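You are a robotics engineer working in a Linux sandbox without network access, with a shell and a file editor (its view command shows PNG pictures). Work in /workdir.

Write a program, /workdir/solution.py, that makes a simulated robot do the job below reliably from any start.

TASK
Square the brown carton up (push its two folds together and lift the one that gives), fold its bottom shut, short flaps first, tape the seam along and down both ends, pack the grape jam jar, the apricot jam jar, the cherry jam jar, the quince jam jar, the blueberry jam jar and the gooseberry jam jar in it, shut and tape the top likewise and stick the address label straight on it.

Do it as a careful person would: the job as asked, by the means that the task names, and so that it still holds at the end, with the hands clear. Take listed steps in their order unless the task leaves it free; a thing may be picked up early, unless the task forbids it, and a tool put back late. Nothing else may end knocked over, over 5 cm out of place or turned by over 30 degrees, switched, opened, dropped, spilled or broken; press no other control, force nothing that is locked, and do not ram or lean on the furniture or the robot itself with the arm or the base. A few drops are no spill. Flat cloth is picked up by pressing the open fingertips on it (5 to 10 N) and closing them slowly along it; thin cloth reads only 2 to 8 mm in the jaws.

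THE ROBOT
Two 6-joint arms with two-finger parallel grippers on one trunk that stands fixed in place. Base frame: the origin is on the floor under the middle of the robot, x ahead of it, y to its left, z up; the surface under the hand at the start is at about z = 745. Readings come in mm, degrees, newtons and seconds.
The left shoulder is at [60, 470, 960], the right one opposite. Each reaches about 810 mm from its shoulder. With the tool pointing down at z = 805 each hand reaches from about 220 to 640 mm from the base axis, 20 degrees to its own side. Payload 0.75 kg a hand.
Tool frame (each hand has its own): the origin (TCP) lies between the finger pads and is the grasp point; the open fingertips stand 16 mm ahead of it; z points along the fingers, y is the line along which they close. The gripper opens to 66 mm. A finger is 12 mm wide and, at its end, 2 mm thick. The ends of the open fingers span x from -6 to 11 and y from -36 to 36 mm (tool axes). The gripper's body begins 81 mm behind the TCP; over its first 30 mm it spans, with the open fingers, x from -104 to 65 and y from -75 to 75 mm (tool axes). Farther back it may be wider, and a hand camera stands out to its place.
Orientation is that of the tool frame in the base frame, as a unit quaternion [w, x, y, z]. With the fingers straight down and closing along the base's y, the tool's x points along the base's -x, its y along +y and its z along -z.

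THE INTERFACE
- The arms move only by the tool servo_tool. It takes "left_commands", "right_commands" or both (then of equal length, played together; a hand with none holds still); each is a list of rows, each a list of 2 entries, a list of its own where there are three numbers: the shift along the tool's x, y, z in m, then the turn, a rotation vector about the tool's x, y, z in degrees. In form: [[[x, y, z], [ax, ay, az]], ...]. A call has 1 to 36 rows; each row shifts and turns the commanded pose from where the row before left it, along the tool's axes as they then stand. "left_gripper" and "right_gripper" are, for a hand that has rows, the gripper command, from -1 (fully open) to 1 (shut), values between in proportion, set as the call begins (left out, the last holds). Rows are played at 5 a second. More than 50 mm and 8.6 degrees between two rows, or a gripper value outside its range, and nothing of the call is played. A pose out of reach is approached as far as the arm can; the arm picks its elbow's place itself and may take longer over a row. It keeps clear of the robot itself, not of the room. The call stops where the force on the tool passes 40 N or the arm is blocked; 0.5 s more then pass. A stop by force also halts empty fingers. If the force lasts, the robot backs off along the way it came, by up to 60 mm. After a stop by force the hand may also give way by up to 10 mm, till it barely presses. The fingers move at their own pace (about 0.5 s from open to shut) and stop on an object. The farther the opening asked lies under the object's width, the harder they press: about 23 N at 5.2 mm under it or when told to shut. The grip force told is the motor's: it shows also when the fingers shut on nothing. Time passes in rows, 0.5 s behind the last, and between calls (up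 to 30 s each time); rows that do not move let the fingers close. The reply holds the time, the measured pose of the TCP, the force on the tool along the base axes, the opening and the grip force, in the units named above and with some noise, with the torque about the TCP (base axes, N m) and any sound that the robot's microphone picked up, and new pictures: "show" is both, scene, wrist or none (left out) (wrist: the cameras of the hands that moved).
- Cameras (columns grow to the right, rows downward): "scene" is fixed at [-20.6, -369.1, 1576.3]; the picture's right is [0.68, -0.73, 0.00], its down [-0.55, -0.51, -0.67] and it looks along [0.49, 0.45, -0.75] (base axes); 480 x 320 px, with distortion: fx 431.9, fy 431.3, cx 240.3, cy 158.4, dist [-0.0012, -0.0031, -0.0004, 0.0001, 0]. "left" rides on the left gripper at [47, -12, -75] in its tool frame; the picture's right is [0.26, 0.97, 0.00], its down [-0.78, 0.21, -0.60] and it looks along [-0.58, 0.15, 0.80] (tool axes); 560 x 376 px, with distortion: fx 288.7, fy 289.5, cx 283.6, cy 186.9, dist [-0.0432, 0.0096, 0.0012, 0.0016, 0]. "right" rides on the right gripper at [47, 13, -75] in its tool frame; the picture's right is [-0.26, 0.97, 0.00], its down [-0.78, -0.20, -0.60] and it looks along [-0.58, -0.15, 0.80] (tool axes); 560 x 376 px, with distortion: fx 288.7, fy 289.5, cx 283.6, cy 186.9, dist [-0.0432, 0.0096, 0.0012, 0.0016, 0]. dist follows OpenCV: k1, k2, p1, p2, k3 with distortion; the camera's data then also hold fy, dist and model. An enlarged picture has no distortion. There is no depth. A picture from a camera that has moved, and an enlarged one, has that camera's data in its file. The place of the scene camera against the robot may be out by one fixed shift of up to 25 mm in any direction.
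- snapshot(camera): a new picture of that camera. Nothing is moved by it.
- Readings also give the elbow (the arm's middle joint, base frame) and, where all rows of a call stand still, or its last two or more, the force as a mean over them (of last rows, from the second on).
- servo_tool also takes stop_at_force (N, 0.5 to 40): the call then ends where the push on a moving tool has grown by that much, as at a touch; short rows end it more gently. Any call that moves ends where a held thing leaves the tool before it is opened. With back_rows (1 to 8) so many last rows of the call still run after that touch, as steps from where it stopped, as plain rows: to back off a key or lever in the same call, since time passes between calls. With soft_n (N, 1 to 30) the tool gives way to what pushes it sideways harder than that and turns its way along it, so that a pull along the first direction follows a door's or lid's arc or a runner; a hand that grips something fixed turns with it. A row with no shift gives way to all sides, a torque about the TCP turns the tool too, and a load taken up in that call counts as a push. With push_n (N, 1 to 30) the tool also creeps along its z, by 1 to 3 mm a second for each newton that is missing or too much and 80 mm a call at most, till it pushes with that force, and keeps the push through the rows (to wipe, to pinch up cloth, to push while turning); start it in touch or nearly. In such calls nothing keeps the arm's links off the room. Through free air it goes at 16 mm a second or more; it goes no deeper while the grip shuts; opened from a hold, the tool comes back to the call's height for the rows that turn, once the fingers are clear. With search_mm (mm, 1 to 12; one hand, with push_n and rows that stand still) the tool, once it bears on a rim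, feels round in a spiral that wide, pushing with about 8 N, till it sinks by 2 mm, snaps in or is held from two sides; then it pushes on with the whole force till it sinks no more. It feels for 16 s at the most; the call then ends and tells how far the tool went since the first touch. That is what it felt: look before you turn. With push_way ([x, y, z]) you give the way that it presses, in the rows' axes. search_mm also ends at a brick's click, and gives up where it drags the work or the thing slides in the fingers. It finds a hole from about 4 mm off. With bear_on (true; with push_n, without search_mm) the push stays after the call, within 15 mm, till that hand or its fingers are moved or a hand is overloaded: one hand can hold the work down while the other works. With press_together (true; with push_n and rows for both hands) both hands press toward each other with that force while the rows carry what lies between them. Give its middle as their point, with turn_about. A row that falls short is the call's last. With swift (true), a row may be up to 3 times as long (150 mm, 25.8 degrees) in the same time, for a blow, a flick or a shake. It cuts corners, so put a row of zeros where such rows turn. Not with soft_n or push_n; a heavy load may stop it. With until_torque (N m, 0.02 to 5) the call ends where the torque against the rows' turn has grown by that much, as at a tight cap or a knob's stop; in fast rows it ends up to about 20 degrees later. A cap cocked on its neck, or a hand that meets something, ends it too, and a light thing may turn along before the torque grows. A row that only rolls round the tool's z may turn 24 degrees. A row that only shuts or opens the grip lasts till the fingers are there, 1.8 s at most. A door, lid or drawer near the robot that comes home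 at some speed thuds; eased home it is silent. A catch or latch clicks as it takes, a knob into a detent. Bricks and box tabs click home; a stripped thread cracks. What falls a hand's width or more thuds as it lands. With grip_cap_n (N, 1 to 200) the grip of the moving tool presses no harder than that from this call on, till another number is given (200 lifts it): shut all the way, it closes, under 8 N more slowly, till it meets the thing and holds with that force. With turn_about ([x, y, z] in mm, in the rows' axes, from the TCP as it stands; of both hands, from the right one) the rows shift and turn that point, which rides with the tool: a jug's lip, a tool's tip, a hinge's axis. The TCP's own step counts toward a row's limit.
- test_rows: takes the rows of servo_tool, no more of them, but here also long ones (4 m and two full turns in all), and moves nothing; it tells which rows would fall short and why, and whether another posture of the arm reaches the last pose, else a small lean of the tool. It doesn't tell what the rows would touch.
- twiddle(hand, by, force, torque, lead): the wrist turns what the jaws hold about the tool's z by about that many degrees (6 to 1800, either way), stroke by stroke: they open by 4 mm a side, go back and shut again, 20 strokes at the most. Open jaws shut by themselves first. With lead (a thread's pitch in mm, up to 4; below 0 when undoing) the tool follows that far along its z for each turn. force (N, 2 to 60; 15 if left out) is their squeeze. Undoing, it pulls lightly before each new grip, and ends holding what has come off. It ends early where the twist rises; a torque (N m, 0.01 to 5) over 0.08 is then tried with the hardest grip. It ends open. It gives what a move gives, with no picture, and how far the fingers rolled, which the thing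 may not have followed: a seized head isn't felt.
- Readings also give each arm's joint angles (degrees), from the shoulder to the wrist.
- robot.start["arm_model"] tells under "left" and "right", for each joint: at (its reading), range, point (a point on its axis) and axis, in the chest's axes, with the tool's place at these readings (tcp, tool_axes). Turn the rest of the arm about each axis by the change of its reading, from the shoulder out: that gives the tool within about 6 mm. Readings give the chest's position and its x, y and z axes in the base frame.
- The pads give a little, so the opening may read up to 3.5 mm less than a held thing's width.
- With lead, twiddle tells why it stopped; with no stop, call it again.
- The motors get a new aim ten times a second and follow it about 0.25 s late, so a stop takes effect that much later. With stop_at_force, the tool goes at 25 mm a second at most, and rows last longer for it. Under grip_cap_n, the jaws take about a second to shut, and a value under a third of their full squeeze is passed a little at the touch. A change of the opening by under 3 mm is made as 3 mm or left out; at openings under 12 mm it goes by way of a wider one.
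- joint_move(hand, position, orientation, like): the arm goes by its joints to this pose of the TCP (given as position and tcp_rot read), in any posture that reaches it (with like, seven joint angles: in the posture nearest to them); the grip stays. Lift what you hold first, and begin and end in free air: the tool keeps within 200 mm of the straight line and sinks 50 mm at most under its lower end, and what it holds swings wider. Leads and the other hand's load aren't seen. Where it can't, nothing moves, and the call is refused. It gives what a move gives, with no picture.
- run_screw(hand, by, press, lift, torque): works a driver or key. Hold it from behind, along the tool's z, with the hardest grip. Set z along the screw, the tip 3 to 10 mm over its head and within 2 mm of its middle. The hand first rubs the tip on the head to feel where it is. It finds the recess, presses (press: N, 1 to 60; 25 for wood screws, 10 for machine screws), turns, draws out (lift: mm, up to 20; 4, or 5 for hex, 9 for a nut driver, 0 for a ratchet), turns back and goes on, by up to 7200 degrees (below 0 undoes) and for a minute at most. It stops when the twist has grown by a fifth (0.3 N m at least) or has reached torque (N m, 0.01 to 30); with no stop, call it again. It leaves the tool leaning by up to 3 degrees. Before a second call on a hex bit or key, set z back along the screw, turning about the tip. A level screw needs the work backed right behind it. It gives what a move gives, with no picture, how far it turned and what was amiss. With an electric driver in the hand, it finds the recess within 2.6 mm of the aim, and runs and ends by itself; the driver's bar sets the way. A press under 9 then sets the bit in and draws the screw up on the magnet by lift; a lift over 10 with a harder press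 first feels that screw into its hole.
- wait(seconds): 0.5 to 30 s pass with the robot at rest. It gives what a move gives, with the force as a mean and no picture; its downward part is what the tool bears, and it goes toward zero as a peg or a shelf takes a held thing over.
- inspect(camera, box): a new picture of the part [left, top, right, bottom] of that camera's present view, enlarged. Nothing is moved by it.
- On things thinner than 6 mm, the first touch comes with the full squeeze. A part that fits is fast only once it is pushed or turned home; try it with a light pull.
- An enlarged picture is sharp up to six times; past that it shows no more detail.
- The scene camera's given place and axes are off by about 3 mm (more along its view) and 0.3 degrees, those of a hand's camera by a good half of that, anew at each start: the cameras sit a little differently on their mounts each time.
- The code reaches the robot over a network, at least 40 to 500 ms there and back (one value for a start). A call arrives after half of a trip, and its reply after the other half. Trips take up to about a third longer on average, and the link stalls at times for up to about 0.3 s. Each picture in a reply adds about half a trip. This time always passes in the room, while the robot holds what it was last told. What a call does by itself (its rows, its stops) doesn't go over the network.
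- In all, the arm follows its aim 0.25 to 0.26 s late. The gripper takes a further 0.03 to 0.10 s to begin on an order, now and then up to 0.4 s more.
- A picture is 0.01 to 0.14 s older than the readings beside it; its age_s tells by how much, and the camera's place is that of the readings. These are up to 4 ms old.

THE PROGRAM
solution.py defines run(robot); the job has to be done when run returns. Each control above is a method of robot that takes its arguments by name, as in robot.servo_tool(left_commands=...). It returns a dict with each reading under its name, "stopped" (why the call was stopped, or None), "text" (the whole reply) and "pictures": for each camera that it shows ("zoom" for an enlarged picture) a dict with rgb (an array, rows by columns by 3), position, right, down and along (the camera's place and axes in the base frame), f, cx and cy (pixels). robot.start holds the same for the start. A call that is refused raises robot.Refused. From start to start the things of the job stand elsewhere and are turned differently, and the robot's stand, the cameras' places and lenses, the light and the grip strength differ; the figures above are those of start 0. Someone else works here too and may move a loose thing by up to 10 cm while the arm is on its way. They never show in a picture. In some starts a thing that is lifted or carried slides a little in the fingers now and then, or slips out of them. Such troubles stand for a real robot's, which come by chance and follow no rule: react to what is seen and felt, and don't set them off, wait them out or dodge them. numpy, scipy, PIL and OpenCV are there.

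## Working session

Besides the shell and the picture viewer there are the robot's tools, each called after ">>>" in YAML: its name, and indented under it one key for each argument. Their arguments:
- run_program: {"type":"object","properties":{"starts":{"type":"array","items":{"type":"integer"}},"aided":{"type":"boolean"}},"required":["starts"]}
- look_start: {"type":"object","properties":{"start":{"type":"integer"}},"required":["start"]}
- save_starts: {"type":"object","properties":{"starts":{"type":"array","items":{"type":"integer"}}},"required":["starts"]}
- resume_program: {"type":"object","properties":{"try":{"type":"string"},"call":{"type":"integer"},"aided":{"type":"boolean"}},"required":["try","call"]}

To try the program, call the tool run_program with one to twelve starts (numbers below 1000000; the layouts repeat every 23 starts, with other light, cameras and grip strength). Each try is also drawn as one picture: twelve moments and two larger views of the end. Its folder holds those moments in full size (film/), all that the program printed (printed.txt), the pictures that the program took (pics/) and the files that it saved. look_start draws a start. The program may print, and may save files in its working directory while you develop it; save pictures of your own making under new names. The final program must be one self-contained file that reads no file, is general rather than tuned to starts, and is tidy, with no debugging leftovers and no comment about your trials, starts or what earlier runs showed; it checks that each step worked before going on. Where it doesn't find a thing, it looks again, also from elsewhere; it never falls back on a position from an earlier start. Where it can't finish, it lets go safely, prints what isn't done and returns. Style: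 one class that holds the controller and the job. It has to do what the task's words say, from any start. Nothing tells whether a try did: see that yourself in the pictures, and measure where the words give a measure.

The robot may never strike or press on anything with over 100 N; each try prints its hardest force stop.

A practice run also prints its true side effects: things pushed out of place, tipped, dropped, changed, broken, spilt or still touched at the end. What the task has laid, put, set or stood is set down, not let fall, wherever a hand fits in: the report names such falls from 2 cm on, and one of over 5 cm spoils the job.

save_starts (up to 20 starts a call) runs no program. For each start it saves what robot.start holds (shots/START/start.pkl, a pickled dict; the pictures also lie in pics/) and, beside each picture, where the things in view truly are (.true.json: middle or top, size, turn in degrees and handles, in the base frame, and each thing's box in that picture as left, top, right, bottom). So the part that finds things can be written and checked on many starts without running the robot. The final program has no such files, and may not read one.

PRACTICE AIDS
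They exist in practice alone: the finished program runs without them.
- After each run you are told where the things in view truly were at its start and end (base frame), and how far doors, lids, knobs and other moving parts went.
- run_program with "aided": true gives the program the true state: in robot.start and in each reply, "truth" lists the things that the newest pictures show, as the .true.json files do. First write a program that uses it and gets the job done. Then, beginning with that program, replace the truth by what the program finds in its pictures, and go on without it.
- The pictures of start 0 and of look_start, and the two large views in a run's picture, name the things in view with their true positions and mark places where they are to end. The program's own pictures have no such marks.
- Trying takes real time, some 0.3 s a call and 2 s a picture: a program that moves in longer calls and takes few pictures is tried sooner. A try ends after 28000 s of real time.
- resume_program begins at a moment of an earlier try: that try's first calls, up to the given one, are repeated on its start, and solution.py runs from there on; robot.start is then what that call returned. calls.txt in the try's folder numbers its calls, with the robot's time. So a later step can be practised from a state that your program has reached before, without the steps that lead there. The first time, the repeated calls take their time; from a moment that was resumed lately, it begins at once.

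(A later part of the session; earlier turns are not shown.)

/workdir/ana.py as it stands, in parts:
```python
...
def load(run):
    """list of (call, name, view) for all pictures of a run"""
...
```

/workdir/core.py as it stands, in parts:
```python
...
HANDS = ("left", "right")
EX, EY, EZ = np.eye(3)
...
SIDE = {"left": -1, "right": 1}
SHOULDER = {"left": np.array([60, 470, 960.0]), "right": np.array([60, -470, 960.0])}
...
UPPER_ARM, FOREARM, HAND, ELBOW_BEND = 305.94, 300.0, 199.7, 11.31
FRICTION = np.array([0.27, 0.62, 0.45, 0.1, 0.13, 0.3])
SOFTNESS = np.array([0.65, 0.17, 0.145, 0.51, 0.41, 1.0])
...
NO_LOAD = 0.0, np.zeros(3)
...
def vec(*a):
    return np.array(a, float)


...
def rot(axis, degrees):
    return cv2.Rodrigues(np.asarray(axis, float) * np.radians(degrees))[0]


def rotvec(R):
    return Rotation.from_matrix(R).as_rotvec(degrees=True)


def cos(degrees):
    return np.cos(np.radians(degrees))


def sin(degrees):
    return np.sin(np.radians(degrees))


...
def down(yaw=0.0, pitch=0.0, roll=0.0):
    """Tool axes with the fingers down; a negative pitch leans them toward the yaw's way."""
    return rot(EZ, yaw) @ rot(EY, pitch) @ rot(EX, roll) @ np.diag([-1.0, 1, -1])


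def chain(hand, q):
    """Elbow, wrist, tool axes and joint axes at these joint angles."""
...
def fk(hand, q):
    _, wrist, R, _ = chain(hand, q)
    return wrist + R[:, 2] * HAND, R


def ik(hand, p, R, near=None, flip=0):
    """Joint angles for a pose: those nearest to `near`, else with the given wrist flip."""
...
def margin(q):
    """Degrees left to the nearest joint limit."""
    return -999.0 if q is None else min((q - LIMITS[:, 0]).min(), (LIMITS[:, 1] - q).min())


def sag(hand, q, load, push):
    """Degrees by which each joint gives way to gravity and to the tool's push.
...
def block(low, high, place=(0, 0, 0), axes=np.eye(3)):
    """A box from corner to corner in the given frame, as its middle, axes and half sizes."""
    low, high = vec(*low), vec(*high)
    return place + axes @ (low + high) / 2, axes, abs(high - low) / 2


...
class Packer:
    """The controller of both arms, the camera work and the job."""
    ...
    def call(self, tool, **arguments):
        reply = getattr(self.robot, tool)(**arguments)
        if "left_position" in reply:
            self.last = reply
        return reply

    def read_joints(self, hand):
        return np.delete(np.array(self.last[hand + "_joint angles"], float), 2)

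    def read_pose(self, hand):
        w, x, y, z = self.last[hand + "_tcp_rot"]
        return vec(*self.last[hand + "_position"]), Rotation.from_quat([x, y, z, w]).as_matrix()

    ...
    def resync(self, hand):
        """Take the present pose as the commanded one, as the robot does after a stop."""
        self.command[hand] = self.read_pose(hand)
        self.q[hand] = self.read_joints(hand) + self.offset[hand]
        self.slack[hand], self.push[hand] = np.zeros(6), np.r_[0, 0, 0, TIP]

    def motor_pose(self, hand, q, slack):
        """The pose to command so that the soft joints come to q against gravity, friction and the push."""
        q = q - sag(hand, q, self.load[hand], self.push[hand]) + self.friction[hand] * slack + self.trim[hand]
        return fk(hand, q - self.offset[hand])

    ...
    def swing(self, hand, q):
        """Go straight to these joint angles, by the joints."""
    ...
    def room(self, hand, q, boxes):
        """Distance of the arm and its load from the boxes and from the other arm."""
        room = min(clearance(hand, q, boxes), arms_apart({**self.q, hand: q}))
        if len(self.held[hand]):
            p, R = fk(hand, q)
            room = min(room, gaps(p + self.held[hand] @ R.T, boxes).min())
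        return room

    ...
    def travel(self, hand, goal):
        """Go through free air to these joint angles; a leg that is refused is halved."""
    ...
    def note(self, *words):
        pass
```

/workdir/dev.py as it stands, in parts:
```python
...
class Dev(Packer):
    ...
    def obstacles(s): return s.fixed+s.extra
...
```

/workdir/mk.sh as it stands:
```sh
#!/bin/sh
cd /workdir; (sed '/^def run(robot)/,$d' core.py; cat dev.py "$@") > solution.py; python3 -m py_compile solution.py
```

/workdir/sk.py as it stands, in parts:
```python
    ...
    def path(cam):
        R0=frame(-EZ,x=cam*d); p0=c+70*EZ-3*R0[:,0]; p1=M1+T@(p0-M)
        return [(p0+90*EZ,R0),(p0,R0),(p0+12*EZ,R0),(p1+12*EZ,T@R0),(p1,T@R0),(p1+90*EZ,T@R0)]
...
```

View /workdir/v/a.png

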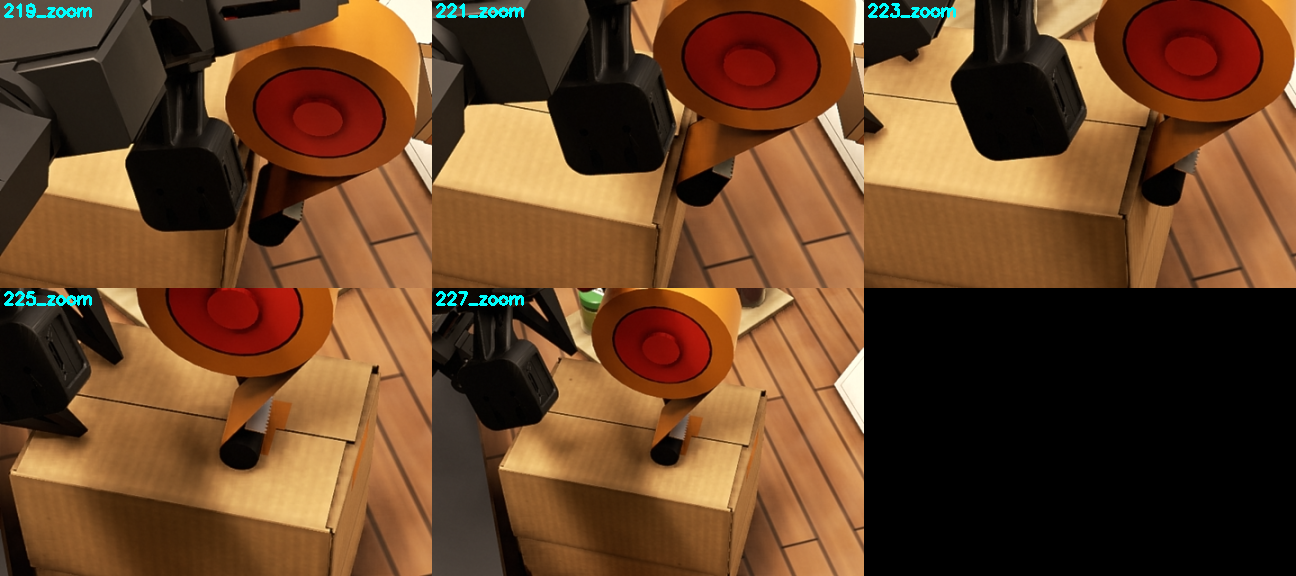

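```bash
cd /workdir
cat > e28.py <<'E'
def ident(b,hands,centre,n,seed,spread):
    rng=np.random.default_rng(seed); D=[]
    q={h:ik(h,*b.command[h],b.read_joints(h)) for h in hands}
    for k in range(n):
        args={}; way={}
        for h in hands:
            while True:
                goal=centre[h]+rng.uniform(-1,1,6)*spread; d=np.clip(goal-q[h],-14,14)
                if k%2: d=rng.choice([-1,1],6)*rng.uniform(2,3,6)
                if abs(d).min()>2 and fk(h,q[h]+d)[0][2]>b.zmin and abs(q[h]+d)[4]>15 and fk(h,q[h]+d)[0][0]>230 and -SIDE[h]*fk(h,q[h]+d)[0][1]>b.ymin: break
            rows=[]
            for t in list(np.linspace(0,1,9)[1:])+[1,1]:
                (p0,R0),(p,R)=b.command[h],fk(h,q[h]+d*t); rows.append([(R0.T@(p-p0)/1000).tolist(),rotvec(R0.T@R).tolist()]); b.command[h]=p,R
            args[h+'_commands']=rows; q[h]=q[h]+d; way[h]=d
        r=b.call('servo_tool',**args)
        if r['stopped'] or 'out of reach' in r['text']: b.note('stop',r['text'][:200]); break
        for h in hands: D.append((h,q[h],way[h],b.read_joints(h),r[h+'_ft_force'],r[h+'_torque']))
    pickle.dump(D,open('id.pkl','wb'))
def job(b):
    b.zmin,b.ymin=900,130
    for h in HANDS: b.swing(h,vec(20,0,95,0,80,0))
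    ident(b,HANDS,{h:vec(10,5,90,0,65,0) for h in HANDS},50,1,vec(25,45,50,60,40,90))
E
./mk.sh sk.py gun.py e28.py
```

```text
(no output)
```

>>> run_program:
  starts: [4,13]
  aided: true

```text
start 4: the program ran to its end; ended at 150 s after 52 calls; force stops 0; side effects: none; picture: runs/065_start4/film.png
truly, at the start (base frame, mm): grape jam jar middle [544.0, 383.0, 783.0], turned 126.0 degrees; brown carton inside top [317.0, -5.0, 818.0], turned 0.0 degrees; apricot jam jar middle [503.0, 463.0, 783.0], turned 104.0 degrees; cherry jam jar middle [467.0, 342.0, 783.0], turned 138.0 degrees; quince jam jar middle [425.0, 422.0, 783.0], turned 113.0 degrees; blueberry jam jar middle [389.0, 301.0, 783.0], turned 118.0 degrees; gooseberry jam jar middle [347.0, 381.0, 783.0], turned 130.0 degrees; address label middle [443.0, -176.0, 820.0], turned -87.0 degrees; brown carton left wall middle [286.0, 37.0, 753.0], turned to 2.0 degrees (shut 90.0, open 0.0); brown carton left bottom flap middle [287.0, -43.0, 753.0], turned to 0.0 degrees (shut 90.0, open 0.0); brown carton left top flap middle [286.0, 116.0, 753.0], turned to 0.0 degrees (shut 90.0, open 0.0); brown carton front bottom flap middle [317.0, -47.0, 747.0], turned to 0.0 degrees (shut 90.0, open 0.0); brown carton front top flap middle [316.0, 121.0, 747.0], turned to 0.0 degrees (shut 90.0, open 0.0); brown carton back wall middle [456.0, 38.0, 756.0], turned to 178.0 degrees (shut 90.0, open 0.0); brown carton back bottom flap middle [457.0, -46.0, 756.0], turned to 0.0 degrees (shut 90.0, open 0.0); brown carton back top flap middle [456.0, 121.0, 756.0], turned to 0.0 degrees (shut 90.0, open 0.0)
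truly, at the end (base frame, mm): grape jam jar middle [544.0, 383.0, 783.0], turned 126.0 degrees; brown carton inside top [317.0, -5.0, 818.0], turned 0.0 degrees; apricot jam jar middle [503.0, 463.0, 783.0], turned 104.0 degrees; cherry jam jar middle [467.0, 342.0, 783.0], turned 138.0 degrees; quince jam jar middle [425.0, 422.0, 783.0], turned 113.0 degrees; blueberry jam jar middle [389.0, 301.0, 783.0], turned 118.0 degrees; gooseberry jam jar middle [347.0, 381.0, 783.0], turned 130.0 degrees; address label middle [443.0, -176.0, 820.0], turned -87.0 degrees; jam jar board middle [446.0, 382.0, 750.0], turned 118.0 degrees; brown carton back top flap middle [456.0, 121.0, 756.0], turned to 0.0 degrees (shut 90.0, open 0.0); brown carton right top flap middle [486.0, 118.0, 749.0], turned to -0.0 degrees (shut 90.0, open 0.0); brown carton front top flap middle [316.0, 121.0, 747.0], turned to 0.0 degrees (shut 90.0, open 0.0); brown carton left top flap middle [286.0, 116.0, 753.0], turned to 0.0 degrees (shut 90.0, open 0.0); brown carton back wall middle [456.0, 38.0, 756.0], turned to 178.0 degrees (shut 90.0, open 0.0); brown carton left wall middle [286.0, 37.0, 753.0], turned to 2.0 degrees (shut 90.0, open 0.0); jam parcel leaflet middle [691.0, -8.0, 878.0], turned -90.0 degrees
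truly, parts that move: brown carton left wall turns from 90 (shut) to 0 (open) degrees: 2 at the start, 2 to 2 on the way, 2 at the end; brown carton left bottom flap turns from 90 (shut) to 0 (open) degrees: 0 at the start, 0 to 0 on the way, 0 at the end; brown carton left top flap turns from 90 (shut) to 0 (open) degrees: 0 at the start, 0 to 0 on the way, 0 at the end; brown carton front bottom flap turns from 90 (shut) to 0 (open) degrees: 0 at the start, 0 to 0 on the way, 0 at the end; brown carton front top flap turns from 90 (shut) to 0 (open) degrees: 0 at the start, 0 to 0 on the way, 0 at the end; brown carton back wall turns from 90 (shut) to 0 (open) degrees: 178 at the start, 178 to 178 on the way, 178 at the end; brown carton back bottom flap turns from 90 (shut) to 0 (open) degrees: 0 at the start, 0 to 0 on the way, 0 at the end; brown carton back top flap turns from 90 (shut) to 0 (open) degrees: 0 at the start, 0 to 0 on the way, 0 at the end

start 13: the program ran to its end; ended at 133 s after 52 calls; force stops 0; side effects: none; picture: runs/065_start13/film.png
truly, at the start (base frame, mm): brown carton middle [383.0, -93.0, 747.0], turned -7.0 degrees; grape jam jar middle [432.0, 310.0, 783.0], turned -115.0 degrees; brown carton inside top [378.0, -135.0, 818.0], turned -7.0 degrees; apricot jam jar middle [383.0, 234.0, 783.0], turned -137.0 degrees; cherry jam jar middle [506.0, 262.0, 783.0], turned -103.0 degrees; quince jam jar middle [457.0, 186.0, 783.0], turned -128.0 degrees; blueberry jam jar middle [580.0, 214.0, 783.0], turned -123.0 degrees; gooseberry jam jar middle [531.0, 139.0, 783.0], turned -111.0 degrees; address label middle [535.0, -354.0, 820.0], turned -97.0 degrees; brown carton left wall middle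 [353.0, -90.0, 753.0], turned to 2.0 degrees (shut 90.0, open 0.0); brown carton left bottom flap middle [344.0, -169.0, 753.0], turned to 0.0 degrees (shut 90.0, open 0.0); brown carton left top flap middle [362.0, -10.0, 753.0], turned to 0.0 degrees (shut 90.0, open 0.0); brown carton front bottom flap middle [373.0, -176.0, 747.0], turned to 0.0 degrees (shut 90.0, open 0.0); jam jar board middle [482.0, 224.0, 750.0], turned -123.0 degrees; brown carton front top flap middle [392.0, -10.0, 747.0], turned to 0.0 degrees (shut 90.0, open 0.0); brown carton back wall middle [522.0, -109.0, 756.0], turned to 178.0 degrees (shut 90.0, open 0.0)
truly, at the end (base frame, mm): brown carton middle [383.0, -93.0, 747.0], turned -7.0 degrees; grape jam jar middle [432.0, 310.0, 783.0], turned -115.0 degrees; brown carton inside top [378.0, -135.0, 818.0], turned -7.0 degrees; apricot jam jar middle [383.0, 234.0, 783.0], turned -137.0 degrees; cherry jam jar middle [506.0, 262.0, 783.0], turned -103.0 degrees; quince jam jar middle [457.0, 186.0, 783.0], turned -128.0 degrees; blueberry jam jar middle [580.0, 214.0, 783.0], turned -123.0 degrees; gooseberry jam jar middle [531.0, 139.0, 783.0], turned -111.0 degrees; address label middle [535.0, -354.0, 820.0], turned -97.0 degrees; jam jar board middle [482.0, 224.0, 750.0], turned -123.0 degrees; red tape gun middle [397.0, -544.0, 774.0], turned -6.0 degrees; brown carton front top flap middle [392.0, -10.0, 747.0], turned to 0.0 degrees (shut 90.0, open 0.0); brown carton left top flap middle [362.0, -10.0, 753.0], turned to 0.0 degrees (shut 90.0, open 0.0); brown carton back top flap middle [531.0, -26.0, 756.0], turned to 0.0 degrees (shut 90.0, open 0.0)
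truly, parts that move: brown carton left wall turns from 90 (shut) to 0 (open) degrees: 2 at the start, 2 to 2 on the way, 2 at the end; brown carton left bottom flap turns from 90 (shut) to 0 (open) degrees: 0 at the start, 0 to 0 on the way, 0 at the end; brown carton left top flap turns from 90 (shut) to 0 (open) degrees: 0 at the start, 0 to 0 on the way, 0 at the end; brown carton front bottom flap turns from 90 (shut) to 0 (open) degrees: 0 at the start, 0 to 0 on the way, 0 at the end; brown carton front top flap turns from 90 (shut) to 0 (open) degrees: 0 at the start, 0 to 0 on the way, 0 at the end; brown carton back wall turns from 90 (shut) to 0 (open) degrees: 178 at the start, 178 to 178 on the way, 178 at the end; brown carton back bottom flap turns from 90 (shut) to 0 (open) degrees: 0 at the start, 0 to 0 on the way, 0 at the end; brown carton back top flap turns from 90 (shut) to 0 (open) degrees: 0 at the start, 0 to 0 on the way, 0 at the end
```

```bash
cd /workdir && cat > /tmp/id.py <<'E'
import sys,pickle; sys.path.insert(0,'/workdir')
from core import *
np.set_printoptions(precision=2,suppress=True,linewidth=200)
for run in sys.argv[1:]:
  D=pickle.load(open(f'/workdir/runs/{run}/id.pkl','rb'))
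  for h in HANDS:
    d=[x for x in D if x[0]==h]
    if not d: continue
    E=np.array([x[3]-x[1] for x in d]); S=np.sign([x[2] for x in d]); G=np.array([sag(h,x[3],NO_LOAD,np.zeros(6)) for x in d]); big=np.array([abs(x[2])>4 for x in d])
    print(run,h)
    for j in range(6):
        A=np.c_[np.ones(len(d)),G[:,j],-S[:,j],-S[:,j]*abs(G[:,j]),-S[:,j]*(big[:,j]-.5)]
        c=np.linalg.lstsq(np.r_[A,0.02*np.eye(5)],np.r_[E[:,j],0,0.02,0,0,0],rcond=None)[0]
        print('  J',j+1,c,'rms',np.std(E[:,j]-A@c).round(3),'old',np.sqrt(np.mean((E[:,j]-G[:,j]+S[:,j]*FRICTION[j])**2)).round(3),'G',G[:,j].min().round(2),G[:,j].max().round(2))
E
python3 /tmp/id.py 065_start4 065_start13
```

```text
065_start4 left
  J 1 [ 0.14  1.    0.24  0.   -0.07] rms 0.195 old 0.237 G 0.0 0.0
  J 2 [-0.16  1.3   0.08  0.51 -0.01] rms 0.143 old 0.243 G 0.4 1.12
  J 3 [ 0.01  0.87 -0.28  1.2   0.07] rms 0.274 old 0.287 G 0.5 0.64
  J 4 [-0.32 -0.82  0.18  0.35  0.09] rms 0.233 old 0.295 G -0.2 -0.01
  J 5 [-0.05  1.31  0.12 -0.04 -0.05] rms 0.259 old 0.261 G -0.02 0.29
  J 6 [ 0.12 -2.07  0.31  0.34  0.1 ] rms 0.29 old 0.315 G -0.03 0.08
065_start4 right
  J 1 [ 0.11  1.    0.25  0.   -0.02] rms 0.138 old 0.175 G 0.0 0.0
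  J 2 [ 0.06  1.05  0.18  0.48 -0.09] rms 0.14 old 0.195 G 0.46 1.08
  J 3 [ 0.45 -0.14  0.21  0.28  0.1 ] rms 0.198 old 0.327 G 0.5 0.64
  J 4 [-0.12  1.43  0.15 -0.12 -0.06] rms 0.132 old 0.181 G -0.19 0.22
  J 5 [0.24 0.57 0.07 0.07 0.02] rms 0.22 old 0.295 G -0.05 0.27
  J 6 [0.04 1.2  0.23 0.82 0.15] rms 0.169 old 0.191 G -0.08 0.07
065_start13 left
  J 1 [ 0.18  1.    0.29  0.   -0.15] rms 0.213 old 0.271 G 0.0 0.0
  J 2 [-0.15  1.21  0.18  0.35  0.07] rms 0.186 old 0.28 G 0.4 1.12
  J 3 [ 1.27 -1.14  1.64 -2.22 -0.1 ] rms 0.245 old 0.29 G 0.5 0.64
  J 4 [-0.17  0.33 -0.11  1.8  -0.04] rms 0.236 old 0.281 G -0.2 -0.01
  J 5 [-0.14  1.29  0.07  0.38  0.06] rms 0.211 old 0.228 G -0.02 0.29
  J 6 [ 0.17 -4.29  0.33 -1.43  0.06] rms 0.255 old 0.309 G -0.03 0.08
065_start13 right
  J 1 [0.12 1.   0.28 0.   0.06] rms 0.174 old 0.215 G 0.0 0.0
  J 2 [ 0.16  0.9  -0.1   0.67 -0.06] rms 0.197 old 0.289 G 0.46 1.08
  J 3 [-0.46  1.44  1.86 -2.45  0.03] rms 0.29 old 0.369 G 0.5 0.64
  J 4 [-0.08  0.89  0.09  0.46  0.03] rms 0.198 old 0.215 G -0.19 0.22
  J 5 [ 0.21  1.08  0.1   0.2  -0.  ] rms 0.223 old 0.312 G -0.05 0.26
  J 6 [ 0.09  1.    0.31 -1.09 -0.03] rms 0.206 old 0.228 G -0.08 0.07
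```

```bash
cd /workdir && cat > /tmp/id2.py <<'E'
import sys,pickle; sys.path.insert(0,'/workdir')
from core import *
np.set_printoptions(precision=2,suppress=True,linewidth=200)
for run in sys.argv[1:]:
  D=pickle.load(open(f'/workdir/runs/{run}/id.pkl','rb'))
  for h in HANDS:
    d=[x for x in D if x[0]==h]
    if not d: continue
    S=np.sign([x[2] for x in d]); G=np.array([sag(h,x[3],NO_LOAD,np.zeros(6)) for x in d]); Qm=np.array([x[3] for x in d]); P=[fk(h,x[1]) for x in d]; p0=P[0][0]
    def res(x):
        R=rot(x[3:6],1); Qc=np.array([ik(h,p0+x[:3]+R@(p-p0),R@A,q) for (p,A),q in zip(P,Qm)])
        return np.r_[(Qm-Qc-G*(1+x[6:12])+S*(x[12:18]+x[18:24]*abs(G))).ravel(),0.01*x]
    s=least_squares(res,np.zeros(24)); r=s.fun[:-24].reshape(-1,6)
    print(run,h,'E0',s.x[:6],'g',s.x[6:12],'\n  f0',s.x[12:18],'f1',s.x[18:24],'rms',r.std(0))
    if h=='right' and run.endswith('4'): print((100*r[:24].T).round().astype(int)); print(S[:24].T.astype(int))
E
python3 /tmp/id2.py 065_start4 065_start13
```

```text
065_start4 left E0 [ 0.65 -0.23  0.26  0.08 -0.07  0.01] g [ 0.   -0.    0.11 -0.47  0.31 -2.71] 
  f0 [ 0.22  0.05 -0.35  0.2   0.1   0.32] f1 [0.   0.53 1.35 0.11 0.06 0.1 ] rms [0.19 0.15 0.27 0.22 0.26 0.29]
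065_start4 right E0 [ 0.29  0.46  0.39 -0.07  0.03  0.04] g [ 0.    0.02 -0.06  0.23  0.17 -0.37] 
  f0 [0.24 0.13 0.28 0.15 0.05 0.24] f1 [-0.    0.53  0.17 -0.15  0.15  0.63] rms [0.14 0.15 0.21 0.14 0.22 0.18]
[[-22   6  15  13 -34  -3 -21 -31  16   1  -8  14  11  14 -17 -27  -4   7  -2  -4  -9  -6 -10  -7]
 [-23  13 -18  13  15   2  -1  -8  25  -7 -19 -20 -21 -20   6   6  -5   5   4  13  11   2  11   0]
 [ 43  -2  14  -1  -8   7  26  23 -13  29  39  51  18  23 -19   2   6   5  24  -9  10 -21 -26  -9]
 [-21 -20 -10   3  -5  22   0  10  -7  -5   9 -33  -6 -23   8  10  18 -18   4 -22 -11   9 -16  16]
 [-21  -8 -19   4  -8   4 -13  -6  20 -33 -22 -65 -17 -15   1  -8 -20 -25 -24   0  -5   9  24  -3]
 [  3 -14  10  -7 -12 -29  -5 -38  29  20  11  35   0  -4 -24 -37 -15  16  -1   8 -29  -3  12 -20]]
[[-1 -1 -1 -1  1 -1 -1 -1  1  1 -1  1  1 -1  1 -1 -1  1 -1  1 -1 -1  1 -1]
 [ 1 -1 -1 -1 -1 -1  1  1  1  1 -1  1 -1  1 -1  1  1 -1  1 -1  1 -1 -1 -1]
 [-1 -1  1 -1 -1  1 -1 -1  1 -1  1  1 -1  1  1  1  1 -1 -1 -1  1 -1 -1  1]
 [-1  1  1 -1 -1 -1  1 -1 -1 -1  1  1  1 -1  1 -1 -1 -1  1 -1  1 -1 -1 -1]
 [-1  1  1  1 -1 -1 -1  1  1  1 -1 -1  1 -1  1  1 -1  1 -1  1  1 -1 -1 -1]
 [-1  1 -1 -1  1 -1  1 -1 -1  1 -1  1  1  1  1 -1  1 -1 -1 -1 -1  1 -1 -1]]
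065_start13 left E0 [ 0.86 -0.63 -0.74  0.03  0.04  0.03] g [ 0.   -0.23  0.18 -0.11  0.18 -4.34] 
  f0 [ 0.26  0.14  1.23 -0.    0.06  0.35] f1 [ 0.    0.37 -1.5   0.96  0.44 -1.79] rms [0.2  0.2  0.26 0.21 0.2  0.25]
065_start13 right E0 [ 1.44  0.74  0.98  0.01 -0.11 -0.03] g [-0.   -0.15  0.25 -0.23  1.05  0.1 ] 
  f0 [ 0.26 -0.11  1.69  0.1   0.08  0.32] f1 [-0.    0.69 -2.14  0.27  0.32 -1.62] rms [0.18 0.19 0.28 0.18 0.2  0.2 ]
```

```bash
cd /workdir && cat >> /tmp/id2.py <<'E'
    print('  corr\n',np.corrcoef(r.T).round(1)); print('  auto',[round(np.corrcoef(r[1:,j],r[:-1,j])[0,1],2) for j in range(6)])
    e=np.array([np.r_[fk(h,q)[0]-fk(h,q-x)[0],rotvec(fk(h,q)[1]@fk(h,q-x)[1].T)] for q,x in zip(Qm,r)]); print('  cart',e.std(0))
    for j in range(6):
        ks=np.arange(1,400,0.5); pw=[np.linalg.norm(np.linalg.lstsq(A:=np.c_[sin(k*Qm[:,j]),cos(k*Qm[:,j])],r[:,j],rcond=None)[0]@A.T)/np.linalg.norm(r[:,j]) for k in ks]; print('   k',ks[np.argmax(pw)],round(max(pw),2),end='')
    print(); break
E
python3 /tmp/id2.py 065_start4 065_start13 | grep -v "^ *\[ *-\?1 "; python3 - <<'E'
import pickle,sys; sys.path.insert(0,'/workdir')
from core import *
L=pickle.load(open('/workdir/runs/065_start4/log.pkl','rb'))
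e=[]
for x in L[2:]:
    r=x[3]; b=Packer.__new__(Packer); b.last=r
    p,R=b.read_pose('left'); p2,R2=fk('left',b.read_joints('left')); e.append(np.r_[p-p2,rotvec(R@R2.T)])
print(np.std(e,0),np.mean(e,0)); print(L[5][3]['text'][:900]); print(L[5][3]['left_joint angles'],L[5][3]['left_position'])
E
```

```text
065_start4 left E0 [ 0.65 -0.23  0.26  0.08 -0.07  0.01] g [ 0.   -0.    0.11 -0.47  0.31 -2.71] 
  f0 [ 0.22  0.05 -0.35  0.2   0.1   0.32] f1 [0.   0.53 1.35 0.11 0.06 0.1 ] rms [0.19 0.15 0.27 0.22 0.26 0.29]
  corr
 [[ 1.   0.1 -0.1 -0.5 -0.2  0.7]
 [ 0.1  1.  -0.8 -0.3  0.6  0.2]
 [-0.1 -0.8  1.   0.3 -0.8 -0.2]
 [-0.5 -0.3  0.3  1.  -0.  -0.6]
 [-0.2  0.6 -0.8 -0.   1.  -0.1]
 [ 0.7  0.2 -0.2 -0.6 -0.1  1. ]]
  auto [np.float64(0.05), np.float64(0.08), np.float64(-0.11), np.float64(0.06), np.float64(-0.19), np.float64(0.02)]
  cart [0.69 1.12 0.92 0.19 0.15 0.19]
   k 131.5 0.44   k 275.5 0.45   k 114.5 0.41   k 65.0 0.38   k 157.0 0.48   k 138.5 0.45
065_start13 left E0 [ 0.86 -0.63 -0.74  0.03  0.04  0.03] g [ 0.   -0.23  0.18 -0.11  0.18 -4.34] 
  f0 [ 0.26  0.14  1.23 -0.    0.06  0.35] f1 [ 0.    0.37 -1.5   0.96  0.44 -1.79] rms [0.2  0.2  0.26 0.21 0.2  0.25]
  corr
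 [[ 1.  -0.5  0.2 -0.6 -0.4  0.6]
 [-0.5  1.  -0.7  0.   0.6 -0.1]
 [ 0.2 -0.7  1.   0.1 -0.7 -0.1]
 [-0.6  0.   0.1  1.   0.  -0.6]
 [-0.4  0.6 -0.7  0.   1.   0.1]
 [ 0.6 -0.1 -0.1 -0.6  0.1  1. ]]
  auto [np.float64(0.11), np.float64(0.06), np.float64(-0.03), np.float64(-0.01), np.float64(0.07), np.float64(0.08)]
  cart [0.94 1.01 1.16 0.15 0.21 0.15]
   k 221.0 0.37   k 285.0 0.4   k 133.0 0.45   k 127.5 0.52   k 347.0 0.46   k 340.5 0.42
[0.22210098 0.24884837 0.37746599 0.04770798 0.06731742 0.06853865] [-0.33825239  0.02381571 -0.04351278 -0.01693591 -0.03400529  0.03721339]
t: 15.4
left_position: [448.9, 398.2, 1031.0]
left_tcp_rot: [0.016, -0.038, 0.971, -0.234]
left_ft_force: [-0.2, 0.2, 2.9]
left_mean force: [0.63, -0.57, 2.64]
left_torque: [-0.08, -0.19, -0.02]
left_gripper_width: 66.0
left_grasp_force: 0.0
left_joint angles: [-2.8, 4.5, 0.0, 94.2, 27.4, 80.7, -2.7]
left_elbow: [143.1, 474.1, 1254.1]
right_position: [431.1, -461.9, 1088.0]
right_tcp_rot: [0.096, -0.204, 0.973, 0.054]
right_ft_force: [2.9, 0.9, -3.3]
right_mean force: [1.94, 1.06, -3.91]
right_torque: [0.1, 0.12, -0.11]
right_gripper_width: 66.0
right_grasp_force: 0.0
right_joint angles: [-3.5, -3.7, 0.0, 89.9, 8.9, 84.9, -27.4]
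right_elbow: [100.0, -472.1, 1262.9]
left joints allow a turn about the tool's z of: [170.0, -170.0]
right joints allow a turn about the tool's z of: [200.0, -140.0]
chest position: [0.1, 0.0, 960.0]
chest axes: [[1.0, 0.0, 0.0], [0.0, 1.0, 0.0], [0.0, 0.0, 1.0]]
[-2.8, 4.5, 0.0, 94.2, 27.4, 80.7, -2.7] [448.9, 398.2, 1031.0]
```

```bash
cd /workdir
python3 - <<'E'
s=open('e28.py').read()
s=s[:s.index('def job')].replace("r=b.call('servo_tool',**args)","r=b.call('servo_tool',show='wrist',**args)").replace("r[h+'_torque']))","r[h+'_torque'],[t for t in r['truth'] if 'gun' in t['name']]))")
s=s.replace("and fk(h,q[h]+d)[0][2]>b.zmin and abs(q[h]+d)[4]>15 and fk(h,q[h]+d)[0][0]>230 and -SIDE[h]*fk(h,q[h]+d)[0][1]>b.ymin","and abs(q[h]+d)[4]>15 and margin(q[h]+d)>8 and b.room(h,q[h]+d,b.obstacles())>25").replace("np.clip(goal-q[h],-14,14)","np.clip(goal-q[h],-18,18)").replace("if k%2: d=","if k%5==4: d=").replace("np.linspace(0,1,9)","np.linspace(0,1,12)").replace("            while True:\n","            for _ in range(9999):\n")
s="RESUME=('063_start4','g')\n"+s+'''def job(b):
    h='right'; b.zmin=0
    for k,c in enumerate((vec(20,-10,95,0,50,0),vec(50,15,65,0,60,100),vec(60,15,70,140,-50,10))):
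        b.resync(h); b.travel(h,c); b.command[h]=b.motor_pose(h,c,0)
        ident(b,[h],{h:c},16,k,vec(30,25,25,30,25,60)); os.rename('id.pkl',f'id{k}.pkl'); b.q[h]=b.read_joints(h)+b.offset[h]
'''
open('e29.py','w').write(s)
E
./mk.sh sk.py gun.py e29.py
```

```text
(no output)
```

>>> resume_program:
  try: "063_start4"
  call: 153
  aided: true

```text
start 4: the program ran to its end; ended at 557 s after 67 calls; force stops 0; side effects: jam carton back bottom is still touched; jam carton front bottom is still touched; jam tape gun is still touched; picture: runs/066_start4/film.png
truly, at the start (base frame, mm): grape jam jar middle [544.0, 383.0, 783.0], turned 126.0 degrees; brown carton inside top [317.0, -5.0, 818.0], turned 0.0 degrees; apricot jam jar middle [503.0, 463.0, 783.0], turned 104.0 degrees; cherry jam jar middle [467.0, 342.0, 783.0], turned 138.0 degrees; quince jam jar middle [425.0, 422.0, 783.0], turned 113.0 degrees; blueberry jam jar middle [389.0, 301.0, 783.0], turned 118.0 degrees; gooseberry jam jar middle [347.0, 381.0, 783.0], turned 130.0 degrees; address label middle [443.0, -176.0, 820.0], turned -87.0 degrees; brown carton left wall middle [286.0, 37.0, 753.0], turned to 2.0 degrees (shut 90.0, open 0.0); brown carton left bottom flap middle [287.0, -43.0, 753.0], turned to 0.0 degrees (shut 90.0, open 0.0); brown carton left top flap middle [286.0, 116.0, 753.0], turned to 0.0 degrees (shut 90.0, open 0.0); brown carton front bottom flap middle [317.0, -47.0, 747.0], turned to 0.0 degrees (shut 90.0, open 0.0); brown carton front top flap middle [316.0, 121.0, 747.0], turned to 0.0 degrees (shut 90.0, open 0.0); brown carton back wall middle [456.0, 38.0, 756.0], turned to 178.0 degrees (shut 90.0, open 0.0); brown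 carton back bottom flap middle [457.0, -46.0, 756.0], turned to 0.0 degrees (shut 90.0, open 0.0); brown carton back top flap middle [456.0, 121.0, 756.0], turned to 0.0 degrees (shut 90.0, open 0.0)
truly, at the end (base frame, mm): brown carton middle [292.0, -20.0, 864.0], turned -29.0 degrees; grape jam jar middle [544.0, 383.0, 783.0], turned 126.0 degrees; brown carton inside top [327.0, 43.0, 906.0], turned -29.0 degrees; apricot jam jar middle [503.0, 463.0, 783.0], turned 104.0 degrees; blueberry jam jar middle [389.0, 301.0, 783.0], turned 118.0 degrees; gooseberry jam jar middle [347.0, 381.0, 783.0], turned 130.0 degrees; address label middle [443.0, -176.0, 820.0], turned -87.0 degrees; brown carton left bottom flap middle [271.0, 74.0, 908.0], turned to 89.6 degrees (shut 90.0, open 0.0); brown carton left wall middle [240.0, 92.0, 864.0], turned to 88.2 degrees (shut 90.0, open 0.0); red tape gun middle [336.0, -51.0, 1107.0], turned -57.0 degrees; brown carton front bottom flap middle [309.0, 11.0, 913.0], turned to 88.3 degrees (shut 90.0, open 0.0); brown carton back bottom flap middle [348.0, 72.0, 913.0], turned to 88.8 degrees (shut 90.0, open 0.0); brown carton back wall middle [366.0, 103.0, 864.0], turned to 91.8 degrees (shut 90.0, open 0.0); brown carton left top flap middle [240.0, 92.0, 784.0], turned to -1.2 degrees (shut 90.0, open 0.0); brown carton right bottom flap middle [387.0, 10.0, 908.0], turned to 89.6 degrees (shut 90.0, open 0.0); brown carton front top flap middle [293.0, -18.0, 780.0], turned to 2.7 degrees (shut 90.0, open 0.0)
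truly, parts that move: brown carton left wall turns from 90 (shut) to 0 (open) degrees: 2 at the start, 2 to 88.4 on the way, 88.2 at the end; brown carton left bottom flap turns from 90 (shut) to 0 (open) degrees: 0 at the start, 0 to 89.6 on the way, 89.6 at the end; brown carton left top flap turns from 90 (shut) to 0 (open) degrees: 0 at the start, -1.3 to 0 on the way, -1.2 at the end; brown carton front bottom flap turns from 90 (shut) to 0 (open) degrees: 0 at the start, 0 to 89.3 on the way, 88.3 at the end; brown carton front top flap turns from 90 (shut) to 0 (open) degrees: 0 at the start, 0 to 2.7 on the way, 2.7 at the end; brown carton back wall turns from 90 (shut) to 0 (open) degrees: 178 at the start, 91.6 to 178 on the way, 91.8 at the end; brown carton back bottom flap turns from 90 (shut) to 0 (open) degrees: 0 at the start, 0 to 89.5 on the way, 88.8 at the end; brown carton back top flap turns from 90 (shut) to 0 (open) degrees: 0 at the start, 0 to 0 on the way, 0 at the end
```

```bash
cd /workdir && cat > /tmp/id3.py <<'E'
import sys,pickle; sys.path.insert(0,'/workdir')
from core import *
np.set_printoptions(precision=2,suppress=True,linewidth=200)
h='right'; DD=[pickle.load(open(f'/workdir/runs/066_start4/id{k}.pkl','rb')) for k in range(3)]; D=sum(DD,[]); print([len(d) for d in DD],sum(len(x[6]) for x in D))
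off=pickle.load(open('/workdir/cal.pkl','rb'))[4][1]; print('cal',off)
gR=down(0,-38); gp=vec(41,0,-5); Z=np.zeros(6)
S=np.sign([x[2] for x in D]); Qm=np.array([x[3] for x in D]); Qc=np.array([x[1] for x in D])
F0=vec(.25,.1,.14,.1,.08,.3)
def lag(x):
    G=np.array([sag(h,q,(x[0],gR.T@(vec(x[1],10,0)-gp)),Z) for q in Qm]); return (Qm-Qc-G+S*(F0+x[2]*abs(G)))
s=least_squares(lambda x:lag(x).ravel(),[.45,120,.5]); print('mass,com,f1',s.x,lag(s.x).std(0),lag(s.x).mean(0))
load=(s.x[0],gR.T@(vec(s.x[1],10,0)-gp))
D=[x for x in D if x[6]]; S=np.sign([x[2] for x in D]); Qm=np.array([x[3] for x in D]); G=np.array([sag(h,q,load,Z) for q in Qm])
T=np.array([[x[6][0]['handles'][0],x[6][0]['centre']] for x in D])
def res(x,use):
    o=[]
    for q,g,sg,t in zip(Qm,G,S,T):
        p,R=fk(h,q+x[:6]+use[0]*x[12:18]*g+use[1]*x[18:24]*sg+use[2]*x[24:30]*np.tanh(g/0.03)); o.append(p+x[6:12].reshape(2,3)@R.T-t)
    return np.r_[np.ravel(o),0.1*(x[:6]-off[:6]),0.5*x[12:]]
for use in ((0,0,0),(1,0,0),(0,1,0),(0,0,1),(1,0,1),(1,1,1)):
    s=least_squares(res,np.r_[off[:6],np.zeros(24)],args=(use,)); x=s.x
    print(use,'rms',s.fun[:-24].std().round(2),'off',x[:6],'H',(x[6:12].reshape(2,3)@gR.T).round(1).tolist(),*[x[12+6*i:18+6*i] for i in range(3) if use[i]])
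E
python3 /tmp/id3.py
```

```text
[16, 16, 16] 48
cal [-2.45  0.51 -0.    2.81  2.41  3.67  0.41  1.73  0.18  0.05 -0.18  0.  ]
mass,com,f1 [ 0.7  75.52  0.35] [0.15 0.23 0.41 0.3  0.35 0.31] [-0.06  0.06 -0.17  0.08 -0.04 -0.04]
(0, 0, 0) rms 1.84 off [-1.71  0.34 -0.31  2.94  1.56  3.67] H [[-47.5, 0.1, 3.0], [45.9, 17.6, 0.2]]
(1, 0, 0) rms 1.71 off [-1.67  0.61 -1.82  2.92  1.5   3.67] H [[-46.3, -0.5, 2.1], [47.0, 17.6, -0.6]] [-0.   -0.17  1.11  0.45  1.06  2.6 ]
(0, 1, 0) rms 1.79 off [-1.71  0.33 -0.3   2.94  1.57  3.67] H [[-47.5, 0.2, 2.9], [45.9, 17.7, 0.2]] [-0.07 -0.03 -0.02  0.06  0.01  0.12]
(0, 0, 1) rms 1.8 off [-1.64  0.49 -0.65  2.76  1.52  3.67] H [[-47.4, -0.2, 2.9], [45.9, 17.6, 0.1]] [ 0.   -0.   -0.03  0.09  0.5   0.71]
(1, 0, 1) rms 1.68 off [-1.71  0.24 -1.33  3.08  1.46  3.67] H [[-45.6, -0.7, 1.5], [47.7, 17.5, -1.1]] [-0.   -0.09  0.98 -0.28  1.85  0.33] [ 0.   -0.01 -0.05  0.29 -0.76  0.61]
(1, 1, 1) rms 1.63 off [-1.72  0.26 -1.46  3.14  1.45  3.68] H [[-45.9, -0.7, 1.7], [47.3, 17.5, -1.0]] [ 0.   -0.08  1.12 -0.64  1.82  0.62] [-0.07 -0.01  0.    0.01  0.1   0.15] [-0.   -0.01 -0.06  0.31 -0.79  0.57]
```

```bash
cd /workdir && cat > /tmp/id4.py <<'E'
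import sys,pickle; sys.path.insert(0,'/workdir')
from core import *
np.set_printoptions(precision=3,suppress=True,linewidth=200)
seg=[(pickle.load(open(f'/workdir/runs/066_start4/id{k}.pkl','rb')),1) for k in range(3)]
for run in ('065_start4','065_start13'):
    D=pickle.load(open(f'/workdir/runs/{run}/id.pkl','rb')); seg+=[([x for x in D if x[0]==h],0) for h in HANDS]
gR=down(0,-39.7); gp=vec(47.5,0,-3)
rows=[]
for k,(D,gun) in enumerate(seg):
    for x in D:
        h,q=x[0],x[3]; el,wr,R,ax=chain(h,q); sh=SHOULDER[h]; p=wr+HAND*R[:,2]; piv=[sh,sh,el,wr,wr,wr]
        tq=lambda P,m=1,n=6:np.array([np.cross(P-piv[j],-9.81*EZ)@ax[j]/1000 if j<n else 0 for j in range(6)])
        B=[tq((sh+el)/2,n=2),tq((el+wr)/2,n=3),tq(wr),tq(wr+100*R[:,2])-tq(wr),tq(wr+100*R[:,0])-tq(wr)]
        o=p-R@gR.T@gp; B+=[gun*tq(o)]+[gun*(tq(o+100*R@gR.T@e)-tq(o)) for e in (EX,EY)]
        J=np.array([np.r_[np.cross(ax[j],p-piv[j])*np.pi/180,ax[j]/0.18] for j in range(6)]).T
        E0=np.block([[np.eye(3),-np.cross(np.eye(3),p-fk(h,D[0][1])[0]).T*np.pi/180*-1],[np.zeros((3,3)),np.eye(3)/0.18]])
        rows.append((k,np.array(B).T,J,np.sign(x[2]),q-x[1],E0))
def res(x):
    soft,m,f0,f1,E=x[:6],x[6:14],x[14:20],x[20:26],x[26:].reshape(-1,6); o=[]
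    for k,B,J,s,e,E0 in rows:
        G=soft*(B@m); o.append(J@(e-G+s*(f0+f1*abs(G)))-E0@E[k])
    return np.r_[np.ravel(o),(x[:6]/SOFTNESS-1)*5,(x[6:14]-[.3,.6,1,.7,-.12,.5,.5,.05])*2,(f1-f1.mean())*8,(E*[1,1,1,6,6,6]).ravel()]
s=least_squares(res,np.r_[SOFTNESS,.3,.6,1,.7,-.12,.5,.5,.05,.25,.1,.14,.1,.08,.3,[.5]*6,np.zeros(6*len(seg))],loss='soft_l1',f_scale=2)
x=s.x; print('soft',x[:6],'\nm',x[6:14],'\nf0',x[14:20],'f1',x[20:26]); r=s.fun[:6*len(rows)].reshape(-1,6); K=np.array([a[0] for a in rows])
for k in range(len(seg)): print(k,r[K==k].std(0).round(1),x[26+6*k:32+6*k].round(1))
E
python3 /tmp/id4.py
```

```text
soft [0.65  0.169 0.144 0.58  0.412 0.927] 
m [ 0.548  0.778  0.868  0.826 -0.081  0.62   0.676  0.176] 
f0 [0.244 0.194 0.407 0.087 0.088 0.26 ] f1 [0.075 0.369 0.009 0.036 0.035 0.01 ]
0 [0.5 0.8 0.7 0.8 0.7 0.5] [ 0.3 -0.3 -0.1 -0.1  0.  -0.1]
1 [0.9 1.  1.1 0.8 1.  0.9] [ 0.5 -0.4  0.2  0.1 -0.  -0. ]
2 [1.  1.1 0.9 0.9 1.1 0.9] [ 0.   0.4 -0.  -0.1  0.  -0. ]
3 [0.6 1.  1.  0.9 0.8 1. ] [ 0.  -0.7 -0.3  0.  -0.  -0.1]
4 [0.7 0.9 0.8 0.7 1.  0.8] [ 0.3  0.3  0.3 -0.1  0.1  0. ]
5 [1.  1.1 1.  0.8 0.9 0.9] [ 0.  -0.8 -0.1  0.  -0.1 -0.1]
6 [1.  0.9 0.9 0.8 0.9 0.8] [-0.   0.5  0.3 -0.   0.1 -0. ]
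```

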